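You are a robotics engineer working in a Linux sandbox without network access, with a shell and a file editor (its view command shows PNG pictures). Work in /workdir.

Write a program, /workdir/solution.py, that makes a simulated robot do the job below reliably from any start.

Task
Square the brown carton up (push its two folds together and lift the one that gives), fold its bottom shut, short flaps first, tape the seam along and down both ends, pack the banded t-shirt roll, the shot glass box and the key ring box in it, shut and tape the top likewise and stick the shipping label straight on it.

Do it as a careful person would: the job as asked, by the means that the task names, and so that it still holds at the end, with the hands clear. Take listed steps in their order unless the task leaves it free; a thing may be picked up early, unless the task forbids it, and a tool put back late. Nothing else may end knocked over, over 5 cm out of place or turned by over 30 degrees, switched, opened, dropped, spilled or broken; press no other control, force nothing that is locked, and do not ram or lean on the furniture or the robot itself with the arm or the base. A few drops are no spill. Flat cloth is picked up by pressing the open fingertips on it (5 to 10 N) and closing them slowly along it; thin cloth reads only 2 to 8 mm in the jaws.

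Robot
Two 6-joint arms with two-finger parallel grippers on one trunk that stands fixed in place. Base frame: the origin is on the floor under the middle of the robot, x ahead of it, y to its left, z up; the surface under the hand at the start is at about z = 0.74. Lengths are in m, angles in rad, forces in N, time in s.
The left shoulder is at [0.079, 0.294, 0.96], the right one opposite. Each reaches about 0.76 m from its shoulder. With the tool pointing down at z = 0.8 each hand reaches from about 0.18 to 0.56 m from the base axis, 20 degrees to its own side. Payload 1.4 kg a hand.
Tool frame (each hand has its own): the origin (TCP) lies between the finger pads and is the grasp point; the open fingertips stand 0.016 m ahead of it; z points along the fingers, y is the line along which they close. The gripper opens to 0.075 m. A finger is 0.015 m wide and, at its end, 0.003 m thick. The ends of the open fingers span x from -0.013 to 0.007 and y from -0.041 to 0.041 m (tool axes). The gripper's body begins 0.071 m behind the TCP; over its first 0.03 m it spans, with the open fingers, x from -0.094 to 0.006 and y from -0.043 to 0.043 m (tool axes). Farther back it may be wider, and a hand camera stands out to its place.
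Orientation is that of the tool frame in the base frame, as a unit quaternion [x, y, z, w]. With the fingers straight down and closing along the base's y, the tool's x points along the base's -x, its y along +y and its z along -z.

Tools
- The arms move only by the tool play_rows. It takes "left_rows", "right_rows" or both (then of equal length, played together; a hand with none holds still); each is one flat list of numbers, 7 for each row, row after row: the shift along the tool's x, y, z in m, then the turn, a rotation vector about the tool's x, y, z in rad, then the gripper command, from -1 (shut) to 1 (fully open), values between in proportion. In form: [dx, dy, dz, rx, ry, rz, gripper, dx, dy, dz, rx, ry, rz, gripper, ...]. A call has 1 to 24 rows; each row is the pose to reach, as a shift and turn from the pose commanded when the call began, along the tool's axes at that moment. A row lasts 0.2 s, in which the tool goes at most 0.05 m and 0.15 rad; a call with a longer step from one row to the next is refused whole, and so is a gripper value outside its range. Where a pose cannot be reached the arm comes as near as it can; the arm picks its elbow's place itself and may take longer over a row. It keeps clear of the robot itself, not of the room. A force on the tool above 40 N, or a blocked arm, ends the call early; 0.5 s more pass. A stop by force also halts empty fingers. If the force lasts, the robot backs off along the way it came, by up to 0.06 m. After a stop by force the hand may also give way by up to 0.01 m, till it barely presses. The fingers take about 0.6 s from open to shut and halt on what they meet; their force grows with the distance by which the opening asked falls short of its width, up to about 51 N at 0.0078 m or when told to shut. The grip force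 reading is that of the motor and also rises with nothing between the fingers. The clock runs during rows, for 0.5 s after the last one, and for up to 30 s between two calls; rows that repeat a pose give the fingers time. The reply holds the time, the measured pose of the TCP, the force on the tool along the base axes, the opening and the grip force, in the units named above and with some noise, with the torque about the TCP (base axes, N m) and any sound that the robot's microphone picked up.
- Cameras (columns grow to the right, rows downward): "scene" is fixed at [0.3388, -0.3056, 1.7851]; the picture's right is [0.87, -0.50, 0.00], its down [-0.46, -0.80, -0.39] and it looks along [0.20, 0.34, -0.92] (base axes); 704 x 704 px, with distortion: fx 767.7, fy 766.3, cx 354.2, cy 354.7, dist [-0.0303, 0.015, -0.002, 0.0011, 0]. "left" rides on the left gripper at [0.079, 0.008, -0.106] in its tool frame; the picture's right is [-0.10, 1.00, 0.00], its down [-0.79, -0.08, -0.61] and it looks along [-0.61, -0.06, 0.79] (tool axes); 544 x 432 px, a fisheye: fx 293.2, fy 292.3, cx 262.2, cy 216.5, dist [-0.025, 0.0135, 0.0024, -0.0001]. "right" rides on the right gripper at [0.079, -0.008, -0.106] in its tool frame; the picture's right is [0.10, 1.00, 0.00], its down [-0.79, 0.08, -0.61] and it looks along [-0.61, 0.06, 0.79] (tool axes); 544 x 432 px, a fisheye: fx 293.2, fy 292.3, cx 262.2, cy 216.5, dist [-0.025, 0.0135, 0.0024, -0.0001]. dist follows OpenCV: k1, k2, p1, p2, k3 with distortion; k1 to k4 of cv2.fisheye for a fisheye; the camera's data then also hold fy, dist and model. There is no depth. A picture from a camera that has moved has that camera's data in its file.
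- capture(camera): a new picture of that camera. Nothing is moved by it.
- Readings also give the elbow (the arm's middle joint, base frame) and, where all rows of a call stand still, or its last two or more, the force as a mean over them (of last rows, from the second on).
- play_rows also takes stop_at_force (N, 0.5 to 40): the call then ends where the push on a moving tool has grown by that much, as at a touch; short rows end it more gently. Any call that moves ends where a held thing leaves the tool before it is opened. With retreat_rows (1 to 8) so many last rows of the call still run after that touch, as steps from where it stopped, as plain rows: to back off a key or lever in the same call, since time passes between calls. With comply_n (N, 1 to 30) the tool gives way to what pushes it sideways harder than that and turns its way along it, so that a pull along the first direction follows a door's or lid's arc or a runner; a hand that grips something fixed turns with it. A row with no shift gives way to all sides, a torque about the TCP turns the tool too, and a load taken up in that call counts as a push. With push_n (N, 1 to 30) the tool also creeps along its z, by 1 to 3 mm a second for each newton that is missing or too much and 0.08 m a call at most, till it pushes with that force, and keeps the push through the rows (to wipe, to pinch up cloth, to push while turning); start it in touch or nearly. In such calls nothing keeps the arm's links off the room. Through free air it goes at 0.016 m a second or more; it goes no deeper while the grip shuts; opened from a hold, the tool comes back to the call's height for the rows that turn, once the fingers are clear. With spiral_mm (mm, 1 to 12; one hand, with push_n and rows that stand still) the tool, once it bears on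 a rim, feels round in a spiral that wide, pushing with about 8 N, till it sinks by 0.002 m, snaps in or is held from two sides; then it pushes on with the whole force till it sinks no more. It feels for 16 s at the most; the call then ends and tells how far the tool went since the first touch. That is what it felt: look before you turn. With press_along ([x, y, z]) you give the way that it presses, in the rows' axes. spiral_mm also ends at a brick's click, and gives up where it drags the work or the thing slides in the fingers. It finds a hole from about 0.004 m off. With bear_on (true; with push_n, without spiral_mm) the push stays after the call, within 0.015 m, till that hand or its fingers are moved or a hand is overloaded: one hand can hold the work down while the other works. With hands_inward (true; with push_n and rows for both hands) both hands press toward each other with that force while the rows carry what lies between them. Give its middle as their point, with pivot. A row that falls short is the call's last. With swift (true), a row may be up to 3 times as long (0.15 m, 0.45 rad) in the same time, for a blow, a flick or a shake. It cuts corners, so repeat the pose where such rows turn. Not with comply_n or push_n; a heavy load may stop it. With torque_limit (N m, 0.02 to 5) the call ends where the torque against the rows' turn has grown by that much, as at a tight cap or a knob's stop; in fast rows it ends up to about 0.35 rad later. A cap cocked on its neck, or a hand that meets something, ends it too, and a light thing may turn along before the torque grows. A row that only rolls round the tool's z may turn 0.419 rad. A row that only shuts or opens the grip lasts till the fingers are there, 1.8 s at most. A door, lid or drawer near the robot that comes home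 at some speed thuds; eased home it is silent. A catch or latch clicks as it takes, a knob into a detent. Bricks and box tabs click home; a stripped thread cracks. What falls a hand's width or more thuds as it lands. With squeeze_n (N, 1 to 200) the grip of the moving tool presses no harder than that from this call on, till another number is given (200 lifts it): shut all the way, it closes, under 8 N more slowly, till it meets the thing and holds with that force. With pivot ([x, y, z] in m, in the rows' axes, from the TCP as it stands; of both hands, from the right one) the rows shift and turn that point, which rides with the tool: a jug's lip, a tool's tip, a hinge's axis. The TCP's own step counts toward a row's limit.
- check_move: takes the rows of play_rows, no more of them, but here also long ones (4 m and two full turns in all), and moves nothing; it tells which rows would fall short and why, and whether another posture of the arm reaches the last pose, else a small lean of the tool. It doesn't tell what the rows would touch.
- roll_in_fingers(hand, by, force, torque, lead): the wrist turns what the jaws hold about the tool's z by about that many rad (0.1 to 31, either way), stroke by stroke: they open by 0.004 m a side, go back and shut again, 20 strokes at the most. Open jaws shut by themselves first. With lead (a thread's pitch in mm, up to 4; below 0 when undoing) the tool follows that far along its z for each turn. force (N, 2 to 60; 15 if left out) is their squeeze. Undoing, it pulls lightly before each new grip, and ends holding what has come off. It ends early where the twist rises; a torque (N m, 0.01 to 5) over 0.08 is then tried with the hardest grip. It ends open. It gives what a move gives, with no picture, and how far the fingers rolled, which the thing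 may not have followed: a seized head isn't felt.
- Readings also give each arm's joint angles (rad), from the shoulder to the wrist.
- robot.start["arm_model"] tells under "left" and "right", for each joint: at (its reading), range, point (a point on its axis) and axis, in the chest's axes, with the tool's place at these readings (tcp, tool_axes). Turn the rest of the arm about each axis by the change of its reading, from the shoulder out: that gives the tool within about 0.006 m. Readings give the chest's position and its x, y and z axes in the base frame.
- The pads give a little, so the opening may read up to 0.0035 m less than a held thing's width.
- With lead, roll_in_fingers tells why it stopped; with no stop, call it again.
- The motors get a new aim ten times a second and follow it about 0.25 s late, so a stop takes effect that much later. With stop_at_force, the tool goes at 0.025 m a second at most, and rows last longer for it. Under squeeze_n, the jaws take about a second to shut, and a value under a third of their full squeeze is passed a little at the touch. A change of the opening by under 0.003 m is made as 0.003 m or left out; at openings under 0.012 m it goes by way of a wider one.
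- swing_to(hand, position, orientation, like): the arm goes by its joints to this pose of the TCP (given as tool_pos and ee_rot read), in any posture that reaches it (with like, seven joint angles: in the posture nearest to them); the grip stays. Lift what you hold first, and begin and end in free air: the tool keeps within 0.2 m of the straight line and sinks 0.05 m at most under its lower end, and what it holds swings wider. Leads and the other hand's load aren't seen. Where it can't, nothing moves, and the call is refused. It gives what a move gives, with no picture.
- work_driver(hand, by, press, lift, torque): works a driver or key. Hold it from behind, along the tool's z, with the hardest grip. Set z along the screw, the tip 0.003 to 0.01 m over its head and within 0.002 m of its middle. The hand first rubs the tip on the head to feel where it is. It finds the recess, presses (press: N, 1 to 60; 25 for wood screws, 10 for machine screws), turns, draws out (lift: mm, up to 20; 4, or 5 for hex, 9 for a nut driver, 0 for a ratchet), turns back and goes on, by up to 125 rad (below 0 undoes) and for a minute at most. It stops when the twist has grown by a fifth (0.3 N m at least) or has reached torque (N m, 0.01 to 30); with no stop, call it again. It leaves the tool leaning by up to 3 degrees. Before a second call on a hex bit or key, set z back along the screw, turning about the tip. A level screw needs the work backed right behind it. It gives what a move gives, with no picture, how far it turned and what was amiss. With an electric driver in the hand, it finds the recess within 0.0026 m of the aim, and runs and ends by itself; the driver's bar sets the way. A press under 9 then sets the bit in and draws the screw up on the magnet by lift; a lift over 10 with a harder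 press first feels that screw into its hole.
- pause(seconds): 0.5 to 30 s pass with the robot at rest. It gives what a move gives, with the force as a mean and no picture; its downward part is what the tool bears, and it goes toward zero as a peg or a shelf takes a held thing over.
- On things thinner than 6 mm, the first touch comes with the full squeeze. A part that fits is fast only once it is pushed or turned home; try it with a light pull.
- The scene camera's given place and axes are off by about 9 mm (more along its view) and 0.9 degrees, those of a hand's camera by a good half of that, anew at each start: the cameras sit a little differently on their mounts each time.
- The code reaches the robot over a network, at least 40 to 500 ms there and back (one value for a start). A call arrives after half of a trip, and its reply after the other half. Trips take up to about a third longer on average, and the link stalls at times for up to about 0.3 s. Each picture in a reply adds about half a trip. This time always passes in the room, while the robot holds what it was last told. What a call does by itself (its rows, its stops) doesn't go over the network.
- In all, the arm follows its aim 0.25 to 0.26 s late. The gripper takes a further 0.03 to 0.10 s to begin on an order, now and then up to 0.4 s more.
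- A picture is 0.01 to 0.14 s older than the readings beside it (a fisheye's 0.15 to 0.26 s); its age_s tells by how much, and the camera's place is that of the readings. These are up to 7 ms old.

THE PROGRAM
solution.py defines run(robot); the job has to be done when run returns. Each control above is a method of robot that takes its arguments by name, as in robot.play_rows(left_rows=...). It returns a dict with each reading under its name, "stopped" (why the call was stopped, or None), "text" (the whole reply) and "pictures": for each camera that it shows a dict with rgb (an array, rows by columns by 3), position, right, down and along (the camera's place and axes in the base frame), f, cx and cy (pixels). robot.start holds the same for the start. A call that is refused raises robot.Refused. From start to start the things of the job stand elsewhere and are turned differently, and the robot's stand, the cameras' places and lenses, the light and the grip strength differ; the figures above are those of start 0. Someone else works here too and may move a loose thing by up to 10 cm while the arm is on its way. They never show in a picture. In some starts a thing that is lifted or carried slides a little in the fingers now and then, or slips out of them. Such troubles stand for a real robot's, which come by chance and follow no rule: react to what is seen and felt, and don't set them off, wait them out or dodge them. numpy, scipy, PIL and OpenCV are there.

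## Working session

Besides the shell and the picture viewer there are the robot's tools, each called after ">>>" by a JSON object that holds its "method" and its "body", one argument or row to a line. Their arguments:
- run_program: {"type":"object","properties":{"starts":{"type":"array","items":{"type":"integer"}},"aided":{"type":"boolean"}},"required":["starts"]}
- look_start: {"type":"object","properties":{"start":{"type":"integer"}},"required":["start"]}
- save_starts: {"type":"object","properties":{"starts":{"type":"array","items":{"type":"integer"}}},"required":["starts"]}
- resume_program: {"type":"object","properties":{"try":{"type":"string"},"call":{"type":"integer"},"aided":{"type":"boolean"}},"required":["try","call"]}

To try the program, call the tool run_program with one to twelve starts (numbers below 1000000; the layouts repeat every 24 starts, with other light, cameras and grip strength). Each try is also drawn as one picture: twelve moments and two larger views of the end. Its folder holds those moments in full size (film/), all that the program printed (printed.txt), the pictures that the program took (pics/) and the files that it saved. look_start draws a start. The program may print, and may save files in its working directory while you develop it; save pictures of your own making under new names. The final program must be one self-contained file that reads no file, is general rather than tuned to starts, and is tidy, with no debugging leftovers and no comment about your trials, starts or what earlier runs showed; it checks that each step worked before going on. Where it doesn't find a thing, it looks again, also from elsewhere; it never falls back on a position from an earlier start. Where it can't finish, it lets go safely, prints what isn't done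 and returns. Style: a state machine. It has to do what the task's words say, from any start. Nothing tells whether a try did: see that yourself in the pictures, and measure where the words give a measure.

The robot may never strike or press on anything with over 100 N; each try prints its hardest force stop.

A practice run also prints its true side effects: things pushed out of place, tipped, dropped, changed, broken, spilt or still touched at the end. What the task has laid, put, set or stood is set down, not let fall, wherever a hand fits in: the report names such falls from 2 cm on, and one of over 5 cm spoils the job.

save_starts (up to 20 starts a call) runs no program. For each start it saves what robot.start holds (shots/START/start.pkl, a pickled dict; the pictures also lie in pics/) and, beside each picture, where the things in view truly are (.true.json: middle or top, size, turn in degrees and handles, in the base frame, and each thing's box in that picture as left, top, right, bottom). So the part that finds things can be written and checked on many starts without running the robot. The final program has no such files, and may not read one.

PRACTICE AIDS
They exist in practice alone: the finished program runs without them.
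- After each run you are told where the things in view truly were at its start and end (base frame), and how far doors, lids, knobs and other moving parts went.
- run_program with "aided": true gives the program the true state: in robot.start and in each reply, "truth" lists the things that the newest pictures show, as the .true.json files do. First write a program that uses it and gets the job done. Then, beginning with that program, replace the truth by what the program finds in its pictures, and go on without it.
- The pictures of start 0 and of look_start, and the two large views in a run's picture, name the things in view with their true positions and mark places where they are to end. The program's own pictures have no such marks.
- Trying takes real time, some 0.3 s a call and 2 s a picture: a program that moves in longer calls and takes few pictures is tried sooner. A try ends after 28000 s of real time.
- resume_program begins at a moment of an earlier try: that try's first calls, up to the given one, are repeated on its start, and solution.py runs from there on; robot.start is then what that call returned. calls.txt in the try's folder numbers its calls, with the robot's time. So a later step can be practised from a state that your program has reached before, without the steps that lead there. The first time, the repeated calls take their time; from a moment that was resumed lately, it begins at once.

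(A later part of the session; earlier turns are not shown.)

```bash
cd /workdir && cat src/6_calibration.py src/7_bench.py
```

```text
# ------------------------------------------------------------------------------------------------------- calibration

# Patches that are easy to know again, as (x, y, height, half length, half width) in mm in the thing's frame.
LANDMARKS = {"t-shirt roll": [(0, 0, 39, 32, 15)], "shot glass box": [(0, 0, 45, 42, 20)], "key ring box": [(0, 0, 26, 43, 22)],
             GUN: [(127, 27, 55, 44, 44)], LABEL: [(-22, 0, 75, 30, 46), (38, 0, 75, 30, 46)],
             CARTON: [(x, y, z, 28, 28) for x, z in ((180, 4), (30, 12), (-180, 8)) for y in (-115, 115)]}


def landmarks(view, places):
    """The patches that a view shows on the things, each as its middle and its look about that middle."""
    marks = []
    for name, T in places.items():
        for x, y, z, half_length, half_width in np.array(LANDMARKS[name]) / 1000:
            middle = np.array([*apply(T, [x, y, 0])[:2], TABLE + z])
            points = middle + grid(np.arange(-half_length, half_length, 0.003), np.arange(-half_width, half_width, 0.003), [0]) @ T[:3, :3].T
            if view.shows(points).all():
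                marks.append((middle, Look(points - middle * [1, 1, 0], view.sample(view.tones, points))))
    return marks


def track(view, middle, look, span):
    """The pixel where a landmark shows, up to `span` from where it should."""
    def likeness(spots):
        return look.likeness(view, placed(look.points, spots))

    spots = grid(*[c + np.arange(-span, span + 0.001, 0.004) for c in middle[:2]], [0])
    if view.outside(middle, 10) or (view.eye - middle) @ UP < 0.4 * np.linalg.norm(view.eye - middle):
        return None
    spot, score = polish(likeness, spots[np.argmax(likeness(spots))], (0.002, 0.002, 3), 3)
    if score > 0.6 and view.shows(placed(look.points, spot[None])).mean() > 0.95:
        return view.project([*spot[:2], middle[2]])
    return None


class Calibration:
    """How the cameras sit on their mounts and how far the arms are from their readings. Each of its numbers counts in
    units of the error that is to be expected."""

    SCENE = np.array([0.009, 0.009, 0.014, 0.013, 0.013, 0.013])
    MOUNT = np.array([0.004, 0.004, 0.004, 0.006, 0.006, 0.006])
    JOINTS, SAG = np.radians([0.4, 0.4, 0.4, 3.5, 0.5, 3.5]), np.radians([0, 0.6, 0.1, 0, -0.6, 0])
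    BASE = 0.0015

    def __init__(self, numbers=np.zeros(36)):
        def nudge(change):
            return pose(change[:3], Rotation.from_rotvec(change[3:]).as_matrix())

        self.numbers, self.scene, self.mounts, self.links = numbers, nudge(self.SCENE * numbers[:6]), {}, {}
        for side, own in ((1.0, numbers[6:21]), (-1.0, numbers[21:])):
            # However the joints are off, the tool is about where it is read while it points down ahead of its shoulder.
            home, offsets = pose([0.35, 0.3 * side, 0.85], DOWN), self.SAG + self.JOINTS * own[6:12]
            shift = home[:3, 3] - Links(side, offsets).true_pose(home)[:3, 3] + self.BASE * own[12:]
            self.mounts[side], self.links[side] = nudge(self.MOUNT * own[:6]), Links(side, offsets, shift)

    def correct(self, view, side=None, read=None):
        """Sets a view's pose; for a hand's camera it takes the arm's side and the tool's pose as read."""
        if side is None:
            view.pose = view.given @ self.scene
        else:
            view.pose = self.links[side].true_pose(read) @ inv(read) @ view.given @ self.mounts[side]
        return view

    def place(self, scene, seen):
        """Where a point of known height lies that the scene camera, taken as given, puts at `seen`."""
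        camera = scene.given @ self.scene
        ray = camera[:3, :3] @ apply(inv(scene.given), seen)
        return camera[:3, 3] + ray * (seen[2] - camera[2, 3]) / ray[2]

    def misses(self, scene, sightings):
        """By how much the landmarks are missed in the hands' cameras, at their distance."""
        misses = []
        for side, read, view, marks, pixels in sightings:
            points = np.array([self.place(scene, mark) for mark in marks])
            self.correct(view, side, read)
            misses.append((view.project(points) - pixels) / view.focal * np.linalg.norm(points - view.eye, axis=1, keepdims=True))
        return np.vstack(misses)

    def fitted(self, scene, sightings, noise):
        def residuals(numbers):
            off = Calibration(numbers).misses(scene, sightings) / noise
            square = (off ** 2).sum(1, keepdims=True) + 1e-9
            return np.concatenate([(off * np.sqrt(6 * np.log1p(square / 6) / square)).ravel(), numbers])

        return Calibration(least_squares(residuals, self.numbers, max_nfev=30).x)


def calibrated(scene, marks, hand_views):
    """Fits the calibration to the landmarks, which it looks for ever closer in the views from the hands."""
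    fit = Calibration()
    for span, noise in ((0.06, 0.005), (0.016, 0.002)):
        sightings = []
        for side, read, view in hand_views:
            found = [(middle, track(fit.correct(view, side, read), fit.place(scene, middle), look, span)) for middle, look in marks]
            found = [pair for pair in found if pair[1] is not None]
            if found:
                sightings.append((side, read, view, *zip(*found)))
        if min(sum(sighting[0] == side for sighting in sightings) for side in (1, -1)) < 5:
            raise Trouble("the hands' cameras do not find the landmarks")
        fit = fit.fitted(scene, sightings, noise)
    misses = np.linalg.norm(fit.misses(scene, sightings), axis=1)
    note("calibration", len(marks), len(misses), np.percentile(1000 * misses, [50, 90]), [np.degrees(l.offsets).round(1) for l in fit.links.values()])
    if np.median(misses) > 0.004:
        raise Trouble("the cameras and the arms do not agree")
    return fit


class Eyes:
    """The three cameras, brought into line with the arms."""

    def __init__(self, rig):
        self.rig, self.calibration, self.last = rig, Calibration(), None

    def scene(self):
        centres, radii = zip(*[arm.shape() for arm in self.rig.arms])
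        self.last = self.calibration.correct(View(self.rig.picture("scene"), (np.vstack(centres), np.hstack(radii) + 0.008)))
        return self.last

    def hand(self, arm):
        picture = self.rig.picture(arm.name)
        centres, radii = zip([part[8:22] for part in arm.shape()], arm.other.shape())
        return self.calibration.correct(View(picture, (np.vstack(centres), np.hstack(radii))), arm.side, arm.read)

    def hidden(self, points, arm, T=None):
        """The share of the points that an arm hides from the scene camera."""
        centres, radii = arm.shape(T)
        return self.last.hidden(points, (centres, radii + 0.008)).mean()


# ------------------------------------------------------------------------------------------------ looking and handling

Held = namedtuple("Held", "name grip home")


def aside_pose(arm, azimuth):
    """A hand drawn in near its shoulder, swung outward by the azimuth."""
    axes = rot(UP, arm.side * azimuth)
    return pose(arm.base + axes @ [0.24, 0, 0.04], axes @ axes_zx([0.3, 0, -1], -X))


def carried(name, grip):
    """The load of a thing that is held by the given grip."""
    back = inv(grip)
    if name == GUN:
        balls = np.column_stack([apply(back, GUN_BALLS[:, :3]), GUN_BALLS[:, 3]])
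        return Load(balls, GUN_WEIGHT, apply(back, GUN_MIDDLE), apply(back, ROLLER))
    length, width, height = GOODS[name].size
    centres = apply(back, grid([(width - length) / 2, 0, (length - width) / 2], [0], [height / 2]))
    return Load(np.column_stack([centres, [0.03] * 3]), 1.0, centres[1])


def jaws_for(name):
    return 0.06 if name == GUN else GOODS[name].size[1] + 0.02


class Bench:
    """What is known of the things on the table, and the ways to find them, take them and put them down."""

    def __init__(self, robot):
        self.rig = Rig(robot)
        self.eyes = Eyes(self.rig)
        self.arms = self.left, self.right = self.rig.arms
        self.carton, self.places, self.clutter = None, {}, np.zeros(MAP_SHAPE)

    def room(self, *skip):
        skip += tuple(arm.held.name for arm in self.arms if arm.held)
        boxes = [b for name, T in self.places.items() if name not in skip for b in thing_boxes(name, T)]
        return Room(boxes + (self.carton.boxes() if self.carton and CARTON not in skip else []), self.clutter)

    def travel(self, arm, goal, width=None, margin=0.02):
        arm.travel(goal, self.room(), width, margin)

    def rest(self, arm, azimuth=0):
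        if not near(arm.goal, aside_pose(arm, azimuth), 0.02, 8):
            self.travel(arm, aside_pose(arm, azimuth), margin=0.015)

    def clear_view(self, points, arms, allowed=0.03):
        """Swings those of the arms aside that hide the points from the scene camera."""
        for arm in arms:
            if self.eyes.hidden(points, arm) > allowed:
                self.rest(arm, min((0, 20, 40, 60, -15), key=lambda azimuth: 0.0002 * abs(azimuth)
                                   + max(self.eyes.hidden(points, arm, aside_pose(arm, azimuth)), allowed)))

    def peer(self, arm, target):
        """A picture of a place from a hand's camera."""
        def eye(turn, pitch, distance):
            way = heading(arm.bearing(target) + turn)
            along = way * cos(pitch) - UP * sin(pitch)
            return [tip(target - distance * along, axes_zx(along, -way - UP) @ rot(Y, 18), CAMERA_IN_TOOL)]

        options = itertools.product((0, -25, 25), (40, 55, 70, 85, 100), (0.25, 0.3, 0.35))
        best = choose(arm, eye, options, replace(self.room(), other_arm=arm.other.shape()), hand_balls(WIDE_OPEN),
                      lambda turn, pitch, distance: 0.002 * (abs(turn) + abs(pitch - 80)))
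        self.travel(arm, eye(*best)[0], WIDE_OPEN)
        return self.eyes.hand(arm)

    def views(self, points, arms):
        """Views of some points: from above, then with the arms swung right out, then from the hands' cameras."""
        if self.eyes.last.outside(points).mean() < 0.5:
            self.clear_view(points, arms)
            yield self.eyes.scene()
            for arm in arms:
                self.rest(arm, 60)
            yield self.eyes.scene()
        middle = points.mean(0)
        for arm in sorted(arms, key=lambda arm: -arm.side * middle[1]):
            for shift in ((0, 0), (0.12, 0), (-0.08, 0), (0, 0.13), (0, -0.13)):
                with suppress(Trouble):
                    yield self.peer(arm, middle + [*shift, 0])
            self.rest(arm, 20)

    def search(self, what, finder, points, arms=None):
        for view in self.views(points, self.arms if arms is None else arms):
            found = finder(view)
            if found is not None:
                return found
        raise Trouble(f"the {what} is not to be seen")

    def find(self, name, arms=None):
        """Finds a loose thing afresh, near where it was last seen."""
        was = self.places[name]
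        points = np.vstack([box_points(b, 3) for b in thing_boxes(name, was)])
        self.places[name] = self.search(name, lambda view: find_thing(view, name, was), points, arms)
        return self.places[name]

    def find_carton(self, arms=None):
        guess = self.carton
        points = np.vstack([box_points(b, 3) for b in guess.boxes()])
        self.carton = self.search(CARTON, lambda view: find_carton(view, guess), points, arms)
        return self.carton

    def approach(self, name, arm, pose_for, width, arms=None):
        """Brings a hand to the pose that `pose_for` gives for a thing's place, and makes sure that the thing is still there."""
        for _ in range(3):
            place = self.places[name]
            self.travel(arm, pose_for(place), width, 0.015)
            if still_there(self.eyes.hand(arm), name, place) or still_there(self.eyes.scene(), name, place):
                return place
            if near(self.find(name, arms), place, 0.005, 4):
                self.travel(arm, pose_for(place), width, 0.015)
                return place
        raise Trouble(f"the {name} does not stay in its place")

    def pick_up(self, name, arm, grip_for, arms=None):
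        """Takes a thing from the table by the grip that `grip_for` gives for its place, and returns that grip."""
        width, squeeze = (HANDLE_WIDTH, 200) if name == GUN else (GOODS[name].size[1], GOODS[name].squeeze)
        place = self.approach(name, arm, lambda T: backed(T @ grip_for(T), 0.065), jaws_for(name), arms)
        grip = grip_for(place)
        arm.move(place @ grip, step=0.02)
        if abs(arm.grip(0, squeeze) - width) > 0.006:
            raise Trouble(f"the {name} is not in the jaws")
        arm.held, arm.load = Held(name, grip, place), carried(name, grip)
        arm.move(raised(place @ grip, 0.06), step=0.02)
        if arm.opening < width - 0.008:
            raise Trouble(f"the {name} has slipped out")
        return grip

    def set_down(self, arm, place):
        name, T = arm.held.name, place @ arm.held.grip
        self.travel(arm, raised(T, 0.05))
        arm.move(raised(T, 0.003), step=0.015)
        arm.load = Load()
        arm.move(raised(T, -0.002), hold=1)
        arm.grip(jaws_for(name))
        arm.held, self.places[name] = None, place
        arm.move(backed(T, 0.065))

    def draw_clear(self, arm):
        """After a setback: lets go of a flap, and draws the hand off whatever it touches."""
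        if arm.held and arm.opening < 0.01:
            name, grip, home = arm.held
            self.places[name], arm.held = level(*(arm.at @ inv(grip))[:2, 3], home[2, 3], yaw_of(home)), None
        arm.move(arm.at, ORIGIN)
        if arm.held:
            ways = [moved(arm.at, [0, arm.side * aside, 0.03]) for aside in (0.02, 0)]
        else:
            arm.load = Load()
            arm.grip(max(arm.opening, 0.02))
            ways = [raised(backed(arm.at, back), up) for back, up in ((0.045, 0.015), (0.02, 0.035), (0, 0.04), (0.04, 0))]
        ways = [T for T in ways if arm.reach(T) > 0.03]
        if ways:
            arm.move(ways[0], step=0.015)

    def let_go(self):
        """Draws both hands clear and sets down what they hold."""
        for arm in self.arms:
            with suppress(Trouble):
                self.draw_clear(arm)
        for arm in self.arms:
            if arm.held:
                with suppress(Trouble):
                    self.rest(arm.other)
                with suppress(Trouble):
                    self.set_down(arm, arm.held.home)

    def free_spot(self, name, spots, liked, arm, grips, room):
        """The place for a thing, of the spots (x, y, yaw), that is clear and near the liked one, and where the hand can
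        take it by each kind of grip; `grips` lists for each kind the grips that would do."""
        outline = np.vstack([box_points(b, 4) for b in thing_boxes(name, pose())])
        places = np.array([level(x, y, liked[2, 3], yaw) for x, y, yaw in spots])
        points = outline @ np.swapaxes(places[:, :3, :3], 1, 2) + places[:, None, :3, 3]
        clear = np.minimum(room.distances(points).min((1, 2)), points[..., 0].min(1) - TABLE_EDGE + 0.015)
        cost = 12 * np.maximum(0.025 - clear, 0) + 0.06 * self.eyes.last.outside(points).any(1)
        cost += np.linalg.norm(spots[:, :2] - liked[:2, 3], axis=1) + 0.0005 * np.abs(wrapped(spots[:, 2] - yaw_of(liked)))
        best = np.argsort(cost)[:1500]
        best = best[clear[best] > 0.003]
        if not len(best):
            raise Trouble(f"there is no room for the {name}")
        tool = hand_balls(jaws_for(name))
        eases = np.min([np.max([ease(arm, places[best, None] @ [grip, raised(grip, 0.06), backed(grip, 0.065)], room, tool)
                                for grip in kind], 0) for kind in grips], 0)
        k = np.argmin(cost[best] + 3 * np.maximum(0.2 - eases, 0))
        note("spot", name, spots[best[k]], round(clear[best[k]], 3), round(eases[k], 2))
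        return places[best[k]]
```

```bash
cd /workdir && sed -n 1,360p src/8_job.py
```

```text
# ---------------------------------------------------------------------------------------------------- poses for steps

# Joint angles at which a hand's camera sees the table from many sides.
CALIBRATION_POSTURES = np.array([(-0.1, -0.8, 2.3, 0.7, 1.4, -1.3), (1.2, 0.6, 1.6, 1.0, 2.2, -1.2), (1.1, 0.6, 1.8, 0.7, 2.7, -0.7),
                                 (0.7, 0.4, 1.3, 1.0, 2.0, 1.0), (0.6, 0.6, 1.5, 0.8, 1.2, 1.4), (0.1, 0.0, 2.7, -0.6, 0.7, 1.1),
                                 (0.0, 0.5, 1.8, 1.2, 0.8, 1.5), (-0.5, 0.8, 1.4, 1.3, 0.8, 0.5)])
LATCH_SPOT, TAPE_SPOT = (0.37, 0.06, 73), (0.43, 0.012, 23)
FLATS = [lying(*spot, FLAT_SHEAR) for spot in grid(np.arange(0.42, 0.471, 0.01), np.arange(-0.04, 0.121, 0.02), range(60, 86, 5))]
CARTON_AREA = [box(level(x, y, TABLE, yaw), [-0.11, -0.08, 0], [0.11, 0.08, 0.25]) for x, y, yaw in (LATCH_SPOT, TAPE_SPOT, (0.36, 0.04, 5))]
SPADE_JAWS, HOLD_JAWS = 0.05, 0.07
TAPE_GRIP = pose([0.045, 0, -0.004], axes_zx(-UP, X))

# The carton's way while it is turned over: the place and yaw of the axis, the turn about it and the left hand's slope.
ROLL_WAY = np.array([(0.40, -0.03, 0.94, 20, 0, 10), (0.38, -0.03, 0.99, 16, 45, 3), (0.37, -0.01, 1.02, 12, 90, 3),
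                     (0.39, 0.02, 0.98, 4, 135, -14), (0.37, 0.04, 0.91, 5, 180, -20), (0.36, 0.04, 0.835, 5, 180, -33)])


def top_grip(height, lean=0, flip=0, tilt=0, along=0.0):
    """The grip on a good from above, across its width, in the good's frame."""
    return pose([along, 0, height], rot(UP, flip) @ rot(X, tilt) @ rot(Y, lean) @ DOWN)


def packing_grip(good, flip):
    return top_grip(good.grip_height, 7, flip) @ pose([0.008, 0, 0])


def carry_grip(lean):
    """The grip on the gun's handle that reaches it wherever it lies, in the gun's frame."""
    return pose([0.03, 0, -0.004], axes_zx([sin(lean), 0, -cos(lean)], -X))


def crease_frame(carton):
    """The frame on the table under the crease that the right wall turns about: x to the far end, y to the left fold."""
    crease = apply(carton.frame, [-HALF_LONG + HALF_WIDE * sin(carton.shear), 0, 0])
    return level(crease[0], crease[1], TABLE, yaw_of(carton.frame) - 90)


def pin_pose(C, x, z, lean=22):
    """The shut left fingers at the near edge of the lowest flap."""
    return C @ tip([x, 0.11, z], axes_zx([sin(lean), 0, -cos(lean)], Y))


def spade_pose(C, angle, radius=None, along=-0.07):
    """The right hand's lower finger under the right wall, when that has risen by the angle."""
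    radius = radius or max(0.136 - 0.0004 * angle, 0.128)
    place = [along, -radius * cos(angle) - 0.002 * sin(angle), 0.001 + radius * sin(angle)]
    axes = rot(UP, max(-15 - yaw_of(C), 0) * cos(angle / 2) ** 2) @ axes_zx([0, 1.4, -1], -X)
    return C @ tip(place, axes, FINGERTIP - np.sign(axes[2, 1]) * SPADE_JAWS / 2 * Y)


def pinch_pose(flap, along, lean, flip, depth=0.062, askew=0):
    """The pinch on a flap's free edge."""
    return flap @ pose([along, 0, depth], rot(X, askew) @ axes_zy([sin(lean), 0, -cos(lean)], flip * Y))


def on_flap(carton, k, angle, along, radius=0.058, off=0.004):
    """The place just outside a flap that is folded in by the angle."""
    return apply(carton.flap(k, angle), [along, -off, radius])


def flap_push(carton, k, angle, force):
    """A push that folds a flap, kept steep so that it does not shove the carton away."""
    return force * (0.6 * cos(angle) * carton.hinge(k)[:3, 1] - UP)


def hold_pose(S, place, across, pitch):
    """The open right fingers astride the seam, in the frame S of the carton's top."""
    axes = axes_zx([cos(across) * cos(pitch), sin(across) * cos(pitch), -sin(pitch)], -heading(across))
    return S @ tip(place, axes, FINGERTIP + 0.007 * X)


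def gun_pose(S, s, z, slope, y=0.0, lean=0):
    """The gun with its roller at (s, y, z) in the frame S of the carton's top, its handle raised by the slope and leaning to +y."""
    x_axis, y_axis = -X * cos(slope) - UP * sin(slope), -X * sin(slope) + UP * cos(slope)
    return S @ tip([s, y, z], rot(X, -lean) @ np.column_stack([x_axis, y_axis, np.cross(x_axis, y_axis)]), ROLLER)


def nip_pose(L, place, pitch, askew, flip, jaws=0.0):
    """The tip of the lower finger at a place in a label's frame, with the jaws one above the other."""
    return L @ tip(place, rot(Y, pitch) @ axes_zy(heading(askew), flip * UP), FINGERTIP - flip * jaws / 2 * Y)


# --------------------------------------------------------------------------------------------------------------- job

class Job(Bench):
    """The state machine. Each state looks at how things stand, does one step, checks it and names the next state."""

    TRIES = 4
    STEPS = ("square the carton up", "fold and tape the bottom", "pack the goods", "fold and tape the top",
             "put the tape gun back", "stick the label on")
    AFTER_SETBACK = {"prise": "place_flat", "square_up": "place_flat", "stand_up": "place_flat", "fold_short": "close", "latch": "close",
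                     "shut_long": "close", "tape": "close"}

    def __init__(self, robot):
        super().__init__(robot)
        self.state, self.steps_done, self.setbacks = "calibrate", 0, Counter()
        self.gun_home = self.gun_stand = self.opening_area = None
        self.to_park, self.to_pack = list(GOODS), list(GOODS)

    def run(self):
        while self.state:
            try:
                self.step()
            except Trouble as trouble:
                print(f"{self.state}: {trouble}")
                self.let_go()
                key = (self.state, self.steps_done, len(self.to_park), len(self.to_pack))
                self.setbacks[key] += 1
                if self.setbacks[key] >= self.TRIES:
                    print("Not done: " + "; ".join(self.STEPS[self.steps_done:]))
                    return
                self.state = self.AFTER_SETBACK.get(self.state, self.state)

    def step(self):
        if self.left.held or self.right.held:
            raise Trouble("a hand is not free")
        self.state = getattr(self, self.state)()

    def calibrate(self):
        """Works out how far the arms and cameras are off, from how the hands' cameras see the things on the table."""
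        for arm in self.arms:
            self.rest(arm, 55)
        scene, hand_views = self.eyes.scene(), []
        places = {name: T for name in LOOKS if (T := find_thing(scene, name)) is not None}
        if flat := find_flat(scene):
            places[CARTON] = level(*flat.frame[:3, 3], yaw_of(flat.frame))
        for arm in self.arms:
            for T in Links(arm.side).forward(CALIBRATION_POSTURES)[0]:
                self.travel(arm, T, 0.0, 0.015)
                arm.move(T, hold=1)
                view = self.eyes.hand(arm)
                hand_views.append((arm.side, arm.read, view))
            self.rest(arm, 55)
        marks, after = landmarks(scene, places), self.eyes.scene()
        unmoved = [(middle, look) for middle, look in marks if look.likeness(after, look.points + middle * [1, 1, 0]) > 0.85]
        if len(unmoved) < max(len(marks) - 2, 5):
            raise Trouble("the things have moved meanwhile")
        self.eyes.calibration = calibrated(scene, unmoved, hand_views)
        for arm in self.arms:
            arm.adopt(self.eyes.calibration.links[arm.side])
        return "survey"

    def survey(self):
        """Finds all things, maps the clutter, and picks the places for opening the carton and for the tape gun."""
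        for arm in self.arms:
            self.rest(arm, 55)
        table, view = grid(np.linspace(0.22, 0.72, 11), np.linspace(-0.42, 0.52, 19), [TABLE + 0.02]), self.eyes.scene()
        carton, places = find_flat(view) or self.search(CARTON, find_flat, table[np.abs(table[:, 1] - 0.05) < 0.2]), {}
        for name in LOOKS:
            places[name] = find_thing(view, name)
            if places[name] is None:
                side = 1 if name == GUN or (name in GOODS and GOODS[name].hand == "left") else -1
                places[name] = self.search(name, lambda other: find_thing(other, name), table[side * table[:, 1] > 0])
        self.carton, self.places, self.gun_home = carton, places, places[GUN]
        corners = ((self.left, 0.55, 0.44), (self.left, 0.3, 0.36), (self.right, 0.3, -0.36))
        self.clutter = clutter_map([view, *(self.peer(arm, np.array([x, y, TABLE])) for arm, x, y in corners)], self.room().boxes)
        grips = [[TAPE_GRIP], [carry_grip(lean) for lean in (15, 25, 35)]]
        spots = grid(np.arange(0.34, 0.59, 0.015), np.arange(0.15, 0.37, 0.015), np.arange(50, 101, 10))
        self.gun_stand = self.free_spot(GUN, spots, level(0.47, 0.26, GUN_HEIGHT, 70), self.left, grips, Room(CARTON_AREA, self.clutter))
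        flat = max(FLATS, key=lambda flat: self.opening_room(flat, self.room(CARTON, *GOODS)))
        self.opening_area = [flat.boxes()[0], box(crease_frame(flat), [-0.09, -0.27, 0], [0.05, 0, 0.02])]
        return "park"

    def park(self):
        """Moves the next good out of the area that the carton and the gun need."""
        if not self.to_park:
            return "place_flat"
        name = self.to_park[0]
        good = GOODS[name]
        arm, tool, packing = getattr(self, good.hand), hand_balls(jaws_for(name)), [packing_grip(good, flip) for flip in (0, 180)]
        room = Room(self.room(name).boxes + CARTON_AREA + self.opening_area + thing_boxes(GUN, self.gun_stand), self.clutter)

        def grip_for(place):
            def poses(*option):
                return [backed(place @ top_grip(good.grip_height, *option), back) for back in (0, 0.065)]

            options = itertools.product(range(-50, 51, 10), (0, 180), (0, -10, 10, -18, 18), (0, -0.022, 0.022))
            return top_grip(good.grip_height, *choose(arm, poses, options, self.room(name), tool,
                                                      lambda lean, flip, tilt, along: 0.004 * abs(lean) + 0.012 * abs(tilt) + 4 * abs(along)))

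        place = self.find(name)
        packable = max(ease(arm, [place @ grip, raised(place @ grip, 0.07)], room, tool) for grip in packing) > 0.15
        if not packable or room.distances(box_points(thing_boxes(name, place)[0], 4)).min() < 0.025:
            grip = self.pick_up(name, arm, grip_for)
            spots = grid(np.arange(0.24, 0.62, 0.02), arm.side * np.arange(0.18, 0.6, 0.02), np.arange(-180, 180, 15))
            liked = level(0.27, arm.side * 0.32, TABLE, 0 if grip[0, 0] < 0 else 180)
            self.set_down(arm, self.free_spot(name, spots, liked, arm, [[grip], packing], room))
        self.to_park.pop(0)
        return "park"

    def opening_room(self, flat, room):
        """How much room the hands and the walls have if the flat carton is opened where it is (1 for a comfortable amount)."""
        C = crease_frame(flat)
        pins = [pin_pose(C, -0.139, 0.025, 33), pin_pose(C, -0.12, -0.012)]
        spades = [spade_pose(C, 0, 0.172), spade_pose(C, 5, 0.18), spade_pose(C, 5, 0.175, -0.03), spade_pose(C, 140, along=-0.03)]
        hand = room.clearances(self.right, self.right.solve(spades)[0], hand_balls(SPADE_JAWS))[:, 1 + len(STAND):].min()
        walls = np.vstack([box_points(flat.boxes()[0], 8), apply(C, grid(np.linspace(-0.125, 0.125, 8), [0.26], [0.05]))])
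        return min(self.left.reach(pins).min() / 0.2, self.right.reach(spades).min() / 0.2, hand / 0.02 + 0.5, room.distances(walls).min() / 0.025)

    def slide_flat(self, goal):
        """One stroke of two pressing fingertips that takes the flat carton toward a goal, by 50 degrees at most."""
        yaw = yaw_of(self.carton.frame)
        turn = wrapped(yaw_of(goal) - yaw)
        stroke = turn / np.ceil(max(abs(turn), 1) / 50)
        start, end = level(*self.carton.frame[:2, 3], TABLE, yaw), level(*goal[:2, 3], TABLE, yaw + stroke)
        room, outline = self.room(CARTON), grid(np.linspace(-0.18, 0.18, 9), np.linspace(-0.125, 0.125, 7), [0.005])

        def way_by(dx, dy, late):
            middle = level(*(start[:2, 3] + end[:2, 3]) / 2 + [dx, dy], TABLE, yaw + late * stroke)
            last = end if stroke == turn else moved(end, [dx, dy, 0])
            return [blend(A, B, t) for A, B in ((start, middle), (middle, last)) for t in (0.34, 0.67, 1)]

        def cost(option):
            points = np.array([apply(T, outline) for T in way_by(*option)])
            clear = np.minimum(room.distances(points).min((1, 2)), points[..., 0].min(1) - 0.165)
            return np.hypot(*option[:2]) + 0.02 * abs(option[2] - 0.5) + 5 * np.maximum(0.012 - clear, 0).sum()

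        way = way_by(*min(itertools.product((0, -0.02, 0.02, 0.04), np.arange(-0.06, 0.061, 0.02), (0.5, 0.1, 0.9)), key=cost))

        def finger_way(arm):
            spot = rot(UP, 90 - yaw - stroke / 2) @ [arm.side * 0.105, 0, 0]

            def poses(lean):
                return [tip(apply(T, spot), axes_zx([sin(lean), -0.25 * arm.side, -cos(lean)], -X)) for T in (start, *way)]

            return poses(*choose(arm, poses, grid(range(-10, 41, 5)), room, hand_balls(0), lambda lean: 0.004 * abs(lean)))

        fingers = {arm: finger_way(arm) for arm in self.arms}
        for arm, poses in fingers.items():
            self.travel(arm, raised(poses[0], 0.045), 0.0)
        self.rig.go({arm: [raised(poses[0], 0.006)] * 2 for arm, poses in fingers.items()}, step=0.008, hold=1,
                    push=dict.fromkeys(self.arms, [ORIGIN, -5 * UP]))
        self.rig.go({arm: [raised(T, arm.at[2, 3] - T[2, 3]) for T in poses[1:]] for arm, poses in fingers.items()}, step=0.012, hold=1,
                    push={arm: 2 * unit(np.diff(np.array(poses)[:, :3, 3], axis=0) + 1e-6) - 5 * UP for arm, poses in fingers.items()})
        self.rig.go({arm: [arm.at, raised(arm.at, 0.045)] for arm in self.arms}, step=0.02, push=dict.fromkeys(self.arms, ORIGIN))
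        self.carton = lying(*way[-1][:2, 3], yaw_of(way[-1]), FLAT_SHEAR)

    def place_flat(self):
        """Slides the flat carton to where it can be opened, with its bottom end toward the robot."""
        for _ in range(8):
            carton = self.find_carton()
            if carton.standing:
                return "fetch_gun"
            if carton.shear < 78:
                return "square_up" if carton.shear > 15 else "stand_up"
            now, *rooms = np.minimum([self.opening_room(flat, self.room(CARTON)) for flat in (carton, *FLATS)], 1.3)
            note("opening room", now, max(rooms))
            if now > min(max(rooms) - 0.35, 0.8) and 53 < yaw_of(carton.frame) < 92:
                return "prise"
            self.slide_flat(FLATS[np.argmax([room - np.dot(apart(flat.frame, carton.frame), (1, 0.003)) for flat, room in zip(FLATS, rooms)])].frame)
        raise Trouble("the flat carton does not follow the fingers")

    def prise(self):
        """Pins the lowest flap by the ledge that juts out, then pushes the right fold toward the left one and lifts it."""
        left, right, C = self.left, self.right, crease_frame(self.carton)
        feel = {left: pin_pose(C, -0.139, 0), right: spade_pose(C, 0, 0.172)}
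        for arm, jaws in zip(self.arms, (0.0, SPADE_JAWS)):
            self.travel(arm, raised(feel[arm], 0.025), jaws, 0.015)
        self.rig.go({arm: raised(T, -0.007) for arm, T in feel.items()}, step=0.005, hold=1)
        floor = {arm: arm.at[2, 3] - T[2, 3] for arm, T in feel.items()}
        hover = {left: raised(feel[left], floor[left] + 0.004), right: raised(feel[right], floor[right] + 0.002)}
        self.rig.go(hover, step=0.005)
        for arm, T in hover.items():
            arm.settle(T, 2)
        left.move(moved(left.goal, 0.018 * C[:3, 0]), step=0.003)
        note("slid", left.at[2, 3] - feel[left][2, 3] - floor[left])
        ledge = moved(left.goal, 0.003 * C[:3, 0] - 0.005 * UP)
        left.move([ledge, ledge], [ORIGIN, 3 * C[:3, 0] - 12 * UP], step=0.003, hold=1)
        note("ledge", left.at[2, 3] - feel[left][2, 3] - floor[left], list(floor.values()), apply(inv(C) @ left.at, FINGERTIP))
        if left.at[2, 3] - feel[left][2, 3] - floor[left] > 0.0048:
            raise Trouble("the fingers have missed the ledge")

        def spade(angle):
            return raised(spade_pose(C, angle), (floor[right] + 0.001) * cos(angle))

        right.move(spade(0), step=0.004)
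        right.move([spade(a) for a in range(2, 25, 2)])
        note("lag", right.at[:3, 3] - right.goal[:3, 3])
        if right.goal[2, 3] - right.at[2, 3] < 0.007:
            raise Trouble("the fold rises without the walls opening")
        right.move([spade(a) for a in range(26, 47, 2)], hold=2)
        check("up")
        right.move([spade(a) for a in range(40, 4, -5)] + [spade_pose(C, 5, 0.18)], step=0.02)
        self.unpin()
        self.carton = lying(*apply(C, [0.005, HALF_LONG - HALF_WIDE * sin(77), 0])[:2], yaw_of(C) + 90, 77.0)
        check("prised")
        return "square_up"

    def unpin(self):
        self.left.move([self.left.at, raised(backed(self.left.at, 0.03), 0.005)], ORIGIN, step=0.01)

    def square_up(self):
        """Pins the lowest flap further in and takes the walls well past square, from where they spring back to it."""
        left, right, C = self.left, self.right, crease_frame(self.carton)
        risen = np.clip(82 - self.carton.shear, 3, 50)

        def spade(angle, radius=None):
            return spade_pose(C, angle, radius, -0.03)

        self.travel(left, pin_pose(C, -0.139, 0.025, 33), 0.0, 0.015)
        self.travel(right, spade(risen, 0.177), SPADE_JAWS, 0.015)
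        pin = pin_pose(C, -0.111, 0, 33)
        left.move([pin_pose(C, -0.135, 0.013, 33), raised(pin, 0.013), pin, pin], [ORIGIN] * 3 + [-15 * UP], step=0.005, hold=1)
        note("pin", left.at[2, 3] - pin[2, 3])
        right.move(spade(risen), step=0.01)
        right.move([spade(a) for a in np.linspace(risen, 140, 30)], hold=4)
        check("over")
        right.move([spade(a) for a in range(135, 54, -10)] + [spade(45, 0.16)])
        self.unpin()
        self.carton = lying(*apply(C, [0, HALF_LONG, 0])[:2], yaw_of(C) + 90, 4.0)
        if abs(self.find_carton().shear) > 15:
            raise Trouble("the carton has not stayed square")
        return "stand_up"

    def stand_up(self):
        """Takes the tube by its upper bottom flap and stands it up, bottom upward."""
        right, carton = self.right, self.carton
        goal = carton.at(level(*LATCH_SPOT[:2], TABLE + 0.125, LATCH_SPOT[2]))

        def way(along, lean, flip, askew):
            poses = []
            for t, lift in ((0, 0), (0, 0.06), (0.25, 0.075), (0.5, 0.075), (0.75, 0.06), (1, 0.03), (1, 0)):
                flap = carton.at(raised(blend(carton.frame, goal.frame, t), lift)).flap(3, 0)
                poses.append(pinch_pose(flap, along, lean, flip, 0.054, askew + t * (5 - askew)))
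            return [backed(poses[0], 0.055), *poses, backed(poses[-1], 0.05)]

        options = itertools.product(np.arange(-0.025, 0.051, 0.0125), range(20, 51, 5), (1, -1), (10, 14, 18, 22))
        best = choose(right, way, options, self.room(CARTON), hand_balls(0.02),
                      lambda along, lean, flip, askew: 2 * abs(along) + 0.002 * lean + 0.012 * askew)
        note("stand", best)
        before, grip, *lifted, down, after = way(*best)
        self.rest(self.left)
        self.travel(right, before, 0.06, 0.015)
        right.move(grip, step=0.015)
        if right.grip(0) < 0.0012:
            raise Trouble("the flap is not in the jaws")
        right.move(lifted, step=0.025, turn=5)
        right.move(down, step=0.01, hold=1)
        right.grip(0.04)
        right.move(after)
        self.carton = goal
        if not self.find_carton().standing:
            raise Trouble("the carton does not stand")
        self.steps_done = 1
        return "fetch_gun"

    def move_gun(self, goal):
        def grip_for(place):
            def poses(lean):
                return [T for P in (place @ carry_grip(lean), goal @ carry_grip(lean)) for T in (P, backed(P, 0.065), raised(P, 0.06))]

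            return carry_grip(*choose(self.left, poses, grid(range(0, 61, 5)), self.room(GUN), hand_balls(0.03), lambda lean: 0.002 * lean))

        self.find(GUN)
        self.pick_up(GUN, self.left, grip_for)
        self.set_down(self.left, goal)

    def fetch_gun(self):
        """Lays the tape gun where the left hand can take it the way that taping needs."""
        self.move_gun(self.gun_stand)
```

```bash
cd /workdir && sed -n 361,706p src/8_job.py
```

```text
        return "close"

    def close(self):
        """Looks how far the flaps at the upper end are folded."""
        short = min(self.find_carton().flaps[k] for k in SHORT_FLAPS)
        return "fold_short" if short < 40 else "latch" if short < 75 else "shut_long"

    def at_spot(self, spot):
        return near(self.carton.frame, level(spot[0], spot[1], self.carton.frame[2, 3], spot[2]), 0.016, 4.5)

    def fold(self, arm, k, spot, angle=None):
        """Pinches a flap, slides the carton by it to a spot, and breaks its crease by bending it to the angle."""
        here = self.carton
        there = here if self.at_spot(spot) else here.at(level(spot[0], spot[1], here.frame[2, 3], spot[2]))
        now = here.flaps[k]
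        last = now if angle is None else angle

        def poses(*option):
            first, *later = (pinch_pose(flap, *option) for flap in (here.flap(k), there.flap(k), there.flap(k, last)))
            return [backed(first, 0.045), first, *later]

        span = 0.08 if k in LONG_FLAPS else 0.03
        options = list(itertools.product(np.linspace(-span, span, 5), range(-50, 51, 10), (1, -1)))
        if k in LONG_FLAPS and angle:
            options = [(-0.093, lean, 1) for lean in (54, 58, 62, 66, 70)]
        options = [option for option in options if arm.reach(poses(*option)[:2]).min() > 0.08]
        if not options:
            raise Trouble(f"the {arm.name} hand cannot reach the flap")
        room = Room(self.room(CARTON).boxes + there.boxes(k), self.clutter)
        grip = choose(arm, lambda *o: poses(*o)[2:], options, room, hand_balls(0.004), lambda along, lean, flip: 0.001 * abs(lean) + 0.5 * abs(along))
        note("fold", arm.name, k, grip)
        self.rest(arm.other)
        self.travel(arm, poses(*grip)[0], 0.05, 0.015)
        arm.move(poses(*grip)[1], step=0.02)
        if arm.grip(0) < 0.0012:
            raise Trouble("the flap is not in the jaws")
        if there is not here:
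            way = [raised(pinch_pose(here.at(blend(here.frame, there.frame, t)).flap(k), *grip), 0.004) for t in (0.25, 0.5, 0.75, 1)]
            arm.move(way, step=0.02, turn=4.5)
            arm.settle(way[-1])
            self.carton = there
        if angle is not None:
            arm.move([pinch_pose(there.flap(k, a), *grip) for a in np.linspace(now, angle, 9)[1:]], hold=2)
            last = max(now, angle / 2)
            arm.move([pinch_pose(there.flap(k, a), *grip) for a in np.linspace(angle, last, 4)[1:]])
        arm.grip(0.04)
        arm.move(backed(pinch_pose(there.flap(k, last), *grip), 0.05))
        self.carton = there.folded(k, last)
        self.find_carton()

    def fold_short(self):
        """Breaks the creases of the short flaps and sweeps both in past square, so that they stay half shut."""
        for k in SHORT_FLAPS:
            if self.carton.flaps[k] < 15:
                self.fold(self.left, k, LATCH_SPOT, 50)
        if not self.at_spot(LATCH_SPOT):
            self.fold(self.right, 3, LATCH_SPOT)
        carton = self.carton
        if min(carton.flaps[k] for k in SHORT_FLAPS) < 12:
            raise Trouble("a short flap's crease has not given")

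        def fingers(arm, angles):
            s, k = arm.side, 0 if arm is self.left else 2
            axes = [rot(X, -7.5 - 2.5 * s) @ axes_zx([-s * sin(22 - 0.07 * a), 0, -cos(22 - 0.07 * a)], Y) for a in angles]
            return [tip(on_flap(carton, k, a, 0.025 * s), carton.frame[:3, :3] @ R) for a, R in zip(angles, axes)]

        for arm in self.arms:
            self.travel(arm, fingers(arm, [5])[0], 0.0, 0.012)
        self.rig.go({arm: fingers(arm, range(10, 106, 5)) for arm in self.arms}, hold=2)
        check("swept")
        self.rig.go({arm: fingers(arm, range(95, 34, -10)) for arm in self.arms})
        self.carton = carton.folded(0, 53).folded(2, 53)
        if min(self.find_carton().flaps[k] for k in SHORT_FLAPS) < 40:
            raise Trouble("a short flap has sprung back")
        return "latch"

    def latch(self):
        """Holds both short flaps down with the left fingers while the first long flap is folded over their edges."""
        left, right, carton, F = self.left, self.right, self.carton, self.carton.frame

        def skid(height):
            return F @ tip([-0.058, -0.028, 0.047 + height], axes_zx([-cos(47), 0, -sin(47)], UP), FINGERTIP - 0.013 * X)

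        def pinch(angle):
            return pinch_pose(carton.flap(1, angle), 0.085, -68, -1)

        def finger(angle):
            return tip(on_flap(carton, 1, angle, -0.04), F[:3, :3] @ axes_zx([-0.5, -0.6, -1], Y))

        self.rest(right)
        self.travel(left, skid(0.06), 0.0, 0.012)
        left.load = Load(point=np.array([-0.05, 0, -0.025]))
        left.move([skid(0.04), skid(0.02), skid(-0.008)], [ORIGIN, -3 * UP, -5 * UP], step=0.008)
        self.carton = carton.folded(0, 90).folded(2, 90)
        check("skid")
        now = carton.flaps[1]
        self.travel(right, raised(backed(pinch(now), 0.01), 0.035), 0.05, 0.012)
        right.move(pinch(now), step=0.02)
        if right.grip(0) < 0.0012:
            raise Trouble("the flap is not in the jaws")
        right.move([pinch(a) for a in np.linspace(now, 72, 12)[1:]], hold=2)
        self.carton = self.carton.folded(1, 70)
        check("bent")
        left.move(skid(0.075), ORIGIN, step=0.02)
        left.load = Load()
        self.travel(left, raised(finger(70), 0.025), 0.0, 0.012)
        left.move([finger(72)] * 2, [ORIGIN, flap_push(carton, 1, 72, 5)], step=0.008)
        check("finger")
        right.grip(0.016)
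        right.move(backed(pinch(72), 0.045), step=0.02)
        left.move([finger(80), finger(90)], [flap_push(carton, 1, 80, 6), -7 * UP], step=0.008, hold=2)
        check("pressed")
        left.move([finger(a) for a in (80, 60, 40, 25)], ORIGIN)
        self.carton = self.carton.folded(1, 40).folded(0, 86).folded(2, 86)
        if min(self.find_carton().flaps[k] for k in SHORT_FLAPS) < 75:
            raise Trouble("a short flap has not stayed under the long one")
        return "shut_long"

    def shut_long(self):
        """Folds both long flaps down and holds them with the right fingers astride the seam."""
        self.find(GUN)
        self.find_carton()
        if not self.at_spot(TAPE_SPOT):
            self.fold(self.right, 3, TAPE_SPOT)
        if self.carton.flaps[3] < (30 if self.to_pack else 22):
            self.fold(self.right, 3, TAPE_SPOT, 77 if self.to_pack else 65)
        left, right, carton, F = self.left, self.right, self.carton, self.carton.frame

        def finger(angle):
            return tip(on_flap(carton, 1, angle, 0.055, 0.06), F[:3, :3] @ axes_zx([0.4, -0.9, -1], Y))

        def fork(angle):
            return hold_pose(F, apply(inv(F), on_flap(carton, 3, angle, 0.067, 0.056)) + heading(145) * HOLD_JAWS / 2, 55, 42)

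        self.rest(right)
        self.travel(left, moved(finger(carton.flaps[1] - 15), 0.01 * F[:3, 1]), 0.0, 0.015)
        self.travel(right, raised(fork(carton.flaps[3] - 10), 0.04), HOLD_JAWS, 0.015)
        right.move(fork(carton.flaps[3] - 10), step=0.02)
        steps = (((38, 0), (30, 0)), ((50, 2), (40, 1.5)), ((60, 3), (46, 2.5)), ((75, 4.5), (46, 2.5)), ((90, 7), (46, 2.5)),
                 ((90, 7), (60, 3.5)), ((90, 7), (75, 4.5)), ((90, 7), (90, 7)))
        self.rig.go({left: [finger(a) for (a, _), _ in steps], right: [fork(a) for _, (a, _) in steps]}, step=0.006,
                    push={left: [flap_push(carton, 1, *step) for step, _ in steps], right: [flap_push(carton, 3, *step) for _, step in steps]})
        check("shut")
        self.rig.go({}, push={left: ORIGIN, right: -14 * UP})
        left.move(raised(finger(85), 0.05))
        self.carton = replace(carton, flaps=(90.0,) * 4)
        if min(self.find_carton([left]).flaps[k] for k in LONG_FLAPS) < 75:
            raise Trouble("a long flap is not down")
        return "tape"

    def tape(self):
        """Lays one strip up the near end, along the seam and down the far end. The roller finds the walls and edges by feel."""
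        left, right, S = self.left, self.right, raised(self.carton.frame, HALF_HIGH)
        grip, along = self.pick_up(GUN, left, lambda place: TAPE_GRIP, [left]), S[:3, 0]
        self.eyes.hand(left)

        def gun(*place, **leaning):
            return gun_pose(S, *place, **leaning) @ grip

        def roller():
            return apply(inv(S) @ left.at @ inv(grip), ROLLER)[::2]

        def expect(rips, height=None):
            note("roller", 1000 * roller(), self.rig.sounds.count("rip"))
            if height is not None and abs(roller()[1] - height) > 0.008:
                raise Trouble("the roller does not run on the carton")
            if "snap" in self.rig.sounds or self.rig.sounds.count("rip") < rips:
                raise Trouble("the tape does not take hold")

        self.travel(left, gun(-0.03, 0.045, 85, 0.11))
        self.eyes.hand(left)
        grip = gun_grip(self.eyes.scene(), left.at, grip)
        left.move(gun(-0.075, 0.035, 94, 0.052), step=0.02)
        left.move(gun(-0.075, 0.006, 94, 0.052), -4 * UP, step=0.006, hold=2)
        top = roller()[1] - ROLLER_RADIUS
        note("top", top)
        way = ((-0.08, 0.032, 0.05), (-0.125, 0.027, 0.025), (-0.141, 0, 0.012), (-0.141, -0.04, 0))
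        left.move([gun(s, top + z, 94, y, lean=5) for s, z, y in way], ORIGIN, step=0.02)
        self.rig.sounds.clear()
        left.move(gun(-0.11, top - 0.04, 94, lean=5), 4 * along, step=0.006, hold=2)
        check("wall", S)
        expect(0)
        left.move(gun(roller()[0], top - 0.007, 94, lean=5), 4.2 * along + 0.5 * UP, step=0.006)
        wall = roller()[0]
        for s, z in ((0, -0.002), (0, 0.001), (0, 0.004), (0, 0.007), (0.002, 0.01), (0.006, 0.013), (0.012, 0.015), (0.02, 0.016)):
            note("  edge", 1000 * (roller() - [wall, top]))
            if roller()[0] > wall + ROLLER_RADIUS:
                break
            left.move(gun(wall + s, top + z, 94, lean=5), 2.5 * along)
        if roller()[0] < wall + ROLLER_RADIUS or roller()[1] < top + 0.005:
            raise Trouble("the roller does not get over the edge")
        z = top + ROLLER_RADIUS
        left.move([gun(wall + 0.021, z, 95, lean=4), gun(wall + 0.055, z, 98)], -5.5 * UP, step=0.008)
        check("top", S)
        expect(3, z)
        right.move([right.goal, raised(right.goal, 0.03)], ORIGIN, step=0.02)
        self.travel(right, hold_pose(S, [-0.07, -0.10, 0.03], 55, 45), margin=0.012)
        left.move([gun(0.0, z, 90), gun(0.06, z + 0.005, 50)], step=0.01, turn=3.5)
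        check("mid", S)
        expect(6, z)
        hold = hold_pose(S, [-0.055, -0.005, 0], 45, 55)
        self.travel(right, raised(hold, 0.025), margin=0.012)
        right.move([hold, hold], [ORIGIN, -14 * UP], step=0.008)
        left.move(gun(wall + 0.195, z + 0.007, 42), step=0.01, turn=3.5)
        z = roller()[1]
        for s in wall + np.arange(0.2, 0.28, 0.005):
            left.move(gun(s, z, 42))
            if roller()[1] < z - 0.005:
                break
        note("far edge", s - wall)
        left.move(gun(roller()[0], z - 0.025, 42), -5 * along, step=0.005)
        wall, laid = roller()[0], self.rig.sounds.count("rip")
        left.move(gun(wall, z - 0.012, 42), step=0.005)
        left.move([gun(wall, z - 0.03, 42), gun(wall, z - 0.054, 42)], -5 * along - 1.5 * UP, step=0.006)
        check("down", S)
        expect(laid + 1)
        z = roller()[1]
        left.move([gun(wall + 0.01, z, 45), gun(wall + 0.045, z + 0.01, 55), gun(wall + 0.035, 0.05, 60)], ORIGIN, step=0.012)
        note("sounds", Counter(self.rig.sounds))
        right.move([right.goal, raised(right.goal, 0.04)], ORIGIN, step=0.02)
        self.set_down(left, self.gun_stand)
        if min(self.find_carton().flaps) < 80:
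            raise Trouble("the tape does not hold the flaps")
        self.steps_done += 1
        return "turn_over" if self.to_pack else "return_gun"

    def turn_over(self):
        """Clamps the carton between both hands above its middle and rolls it over onto its taped bottom."""
        F = self.carton.frame

        def fingers(arm, stop, out=0.0):
            x, y, z, yaw, turn, slope = stop
            axes = rot(Y, turn - 7) @ axes_zy([0, -cos(slope), -sin(slope)], X) if arm is self.left else axes_zx([0.23, 0.82, -0.52], -X)
            return level(x, y, z, yaw) @ tip([0, arm.side * (HALF_WIDE + BOARD / 2 + out), 0], axes, FINGERTIP - 0.003 * X)

        def press(arm, stop):
            return -12 * arm.side * heading(stop[3] + 90) + 0.6 * UP

        first = np.array([*F[:2, 3], F[2, 3] - 0.042, yaw_of(F), 0, 30])
        stops = np.vstack([first, ROLL_WAY])
        stops = [a + t * (b - a) for a, b in zip(stops, stops[1:]) for t in (0.25, 0.5, 0.75, 1)]
        for arm, jaws in zip(self.arms, (0.06, 0.0)):
            self.travel(arm, fingers(arm, first, 0.03), jaws)
        self.rig.go({arm: fingers(arm, first) for arm in self.arms}, step=0.01)
        self.rig.go({}, hold=2, push={arm: press(arm, first) for arm in self.arms})
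        self.rig.go({arm: [fingers(arm, stop) for stop in stops] for arm in self.arms}, step=0.015, turn=5.7,
                    push={arm: [press(arm, stop) for stop in stops] for arm in self.arms})
        check("rolled")
        self.rig.go({}, push=dict.fromkeys(self.arms, ORIGIN))
        self.rig.go({arm: fingers(arm, stops[-1], 0.03) for arm in self.arms}, step=0.015)
        self.carton = self.carton.reversed().at(level(0.355, 0.04, TABLE + HALF_HIGH, 5))
        self.find_carton()
        return "pack"

    def pack(self):
        """Lays the roll along the right wall and stacks the two boxes along the left one."""
        if not self.to_pack:
            self.steps_done = 3
            return "close"
        name = self.to_pack[0]
        good = GOODS[name]
        arm = getattr(self, good.hand)
        self.find(name)
        inside = level(*self.find_carton().frame[:2, 3], TABLE + 2 * BOARD, yaw_of(self.carton.frame))

        def grip_for(place):
            return max((packing_grip(good, flip) for flip in (0, 180)), key=lambda grip: arm.reach([place @ grip, raised(place @ grip, 0.07)]).min())

        self.rest(arm.other)
        self.pick_up(name, arm, grip_for)
        low = sum(other.size[2] for n, other in GOODS.items() if n not in self.to_pack and other.hand == good.hand) + good.grip_height + 0.003
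        stops = ((0, 0, 0.225, -10, 15), (-0.02, 0.5, 0.13, 5, good.lean), (-0.02, 0.7, 0.09, 9, good.lean),
                 (-0.007, 0.85, 0.06, 8, good.lean), (-0.01, 1, 0, 7, good.lean))

        def way_in(steeper):
            return [inside @ pose([x, -arm.side * share * good.side, max(z, low)], rot(X, -arm.side * lean) @ rot(Y, pitch - steeper * (z > 0)) @ DOWN)
                    for x, share, z, pitch, lean in stops]

        way = way_in(*choose(arm, way_in, grid((0, 4, 8)), self.room(CARTON), hand_balls(0), lambda steeper: 0.02 * steeper))
        self.travel(arm, way[0], margin=0.015)
        arm.move(way[1:4], step=0.015)
        arm.move(way[4], step=0.01, hold=1)
        note("low", arm.at[:3, 3] - way[4][:3, 3])
        arm.load = Load()
        arm.grip(arm.opening + 0.012)
        arm.held = None
        self.to_pack.pop(0)
        arm.move(way[3::-1], step=0.02)
        return "pack"

    def return_gun(self):
        self.move_gun(self.gun_home)
        self.steps_done = 5
        return "label"

    def label(self):
        """Peels the label off by its free end, lays it on the carton far end first, and wipes it down."""
        left, right, L = self.left, self.right, self.find(LABEL)
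        S = goal = raised(self.find_carton().frame, HALF_HIGH) @ pose([0, 0.022, 0])
        end, free = [-LABEL_LENGTH / 2 + 0.017, 0, 0], LABEL_LENGTH - 0.017

        def lay(slope, askew, flip, jaws=0.0):
            chord = free - 0.002 * slope / 40
            return nip_pose(goal, [LABEL_LENGTH / 2 - chord * cos(slope), 0, chord * sin(slope)], 24, askew, flip, jaws)

        def poses(pitch, *hold):
            return [backed(nip_pose(L, end, pitch, *hold), 0.04), nip_pose(L, end, pitch, *hold), lay(40, *hold), moved(lay(4, *hold), -0.04 * goal[:3, 0])]

        def wiper(s, y, z=0.0):
            return S @ tip([s, y, z], axes_zx([-0.1, -0.7, -1], Y))

        options = itertools.product(range(20, 51, 5), range(-30, 41, 10), (1, -1))
        pitch, *hold = choose(right, poses, options, self.room(LABEL, CARTON), hand_balls(0.04), lambda pitch, askew, _: 0.008 * abs(pitch - 25) + 0.004 * abs(askew))
        note("label", pitch, hold)
        nip, flip = nip_pose(L, end, pitch, *hold), hold[1]
        self.travel(right, backed(nip, 0.04), 0.04, 0.015)
        right.move(nip, step=0.01, hold=1)
        right.grip(0)
        right.move([moved(nip, L[:3, :3] @ shift) for shift in ([-0.003, 0, 0.025], [-0.01, 0, 0.06], [-0.03, 0, 0.12])], step=0.012)
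        right.load = Load(np.array([[0, -flip * 0.005, 0.05, 0.035], [0, -flip * 0.02, 0.09, 0.035]]))
        self.travel(right, raised(lay(40, *hold), 0.025), margin=0.015)
        right.load = Load()
        self.clear_view(apply(goal, grid((-0.05, 0.05), (-0.04, 0.04), (0.03,))), [left])
        goal = inv(label_error(self.eyes.scene(), goal, right.at)) @ goal
        self.eyes.hand(right)
        right.move(raised(lay(40, *hold), 0.015), step=0.015)
        right.move([raised(lay(40, *hold), -0.003)] + [lay(slope, *hold) for slope in (30, 20, 12, 4)], step=0.007)
        self.travel(left, wiper(0.02, 0, 0.03), 0.04, 0.015)
        left.move(wiper(0.02, 0), -6 * UP, step=0.01, hold=2)
        right.jaws = 0.012
        right.move(lay(4, *hold, 0.012), hold=3)
        out = moved(lay(4, *hold, 0.012), -0.04 * goal[:3, 0])
        right.move([out, raised(out, 0.03)], step=0.008)
        self.rest(right, 20)
        for y in (0, -0.024, 0.024):
            left.move([raised(left.goal, 0.012), wiper(0, y, 0.012)], ORIGIN, step=0.02)
            left.move([wiper(0, y), wiper(0.03, y), wiper(-0.033, y)], -6 * UP, step=0.01)
        left.move(raised(left.goal, 0.04), ORIGIN, step=0.02)
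        self.rest(left, 20)
        check("label")
        self.steps_done = 6
        return None


def run(robot):
    Job(robot).run()
```

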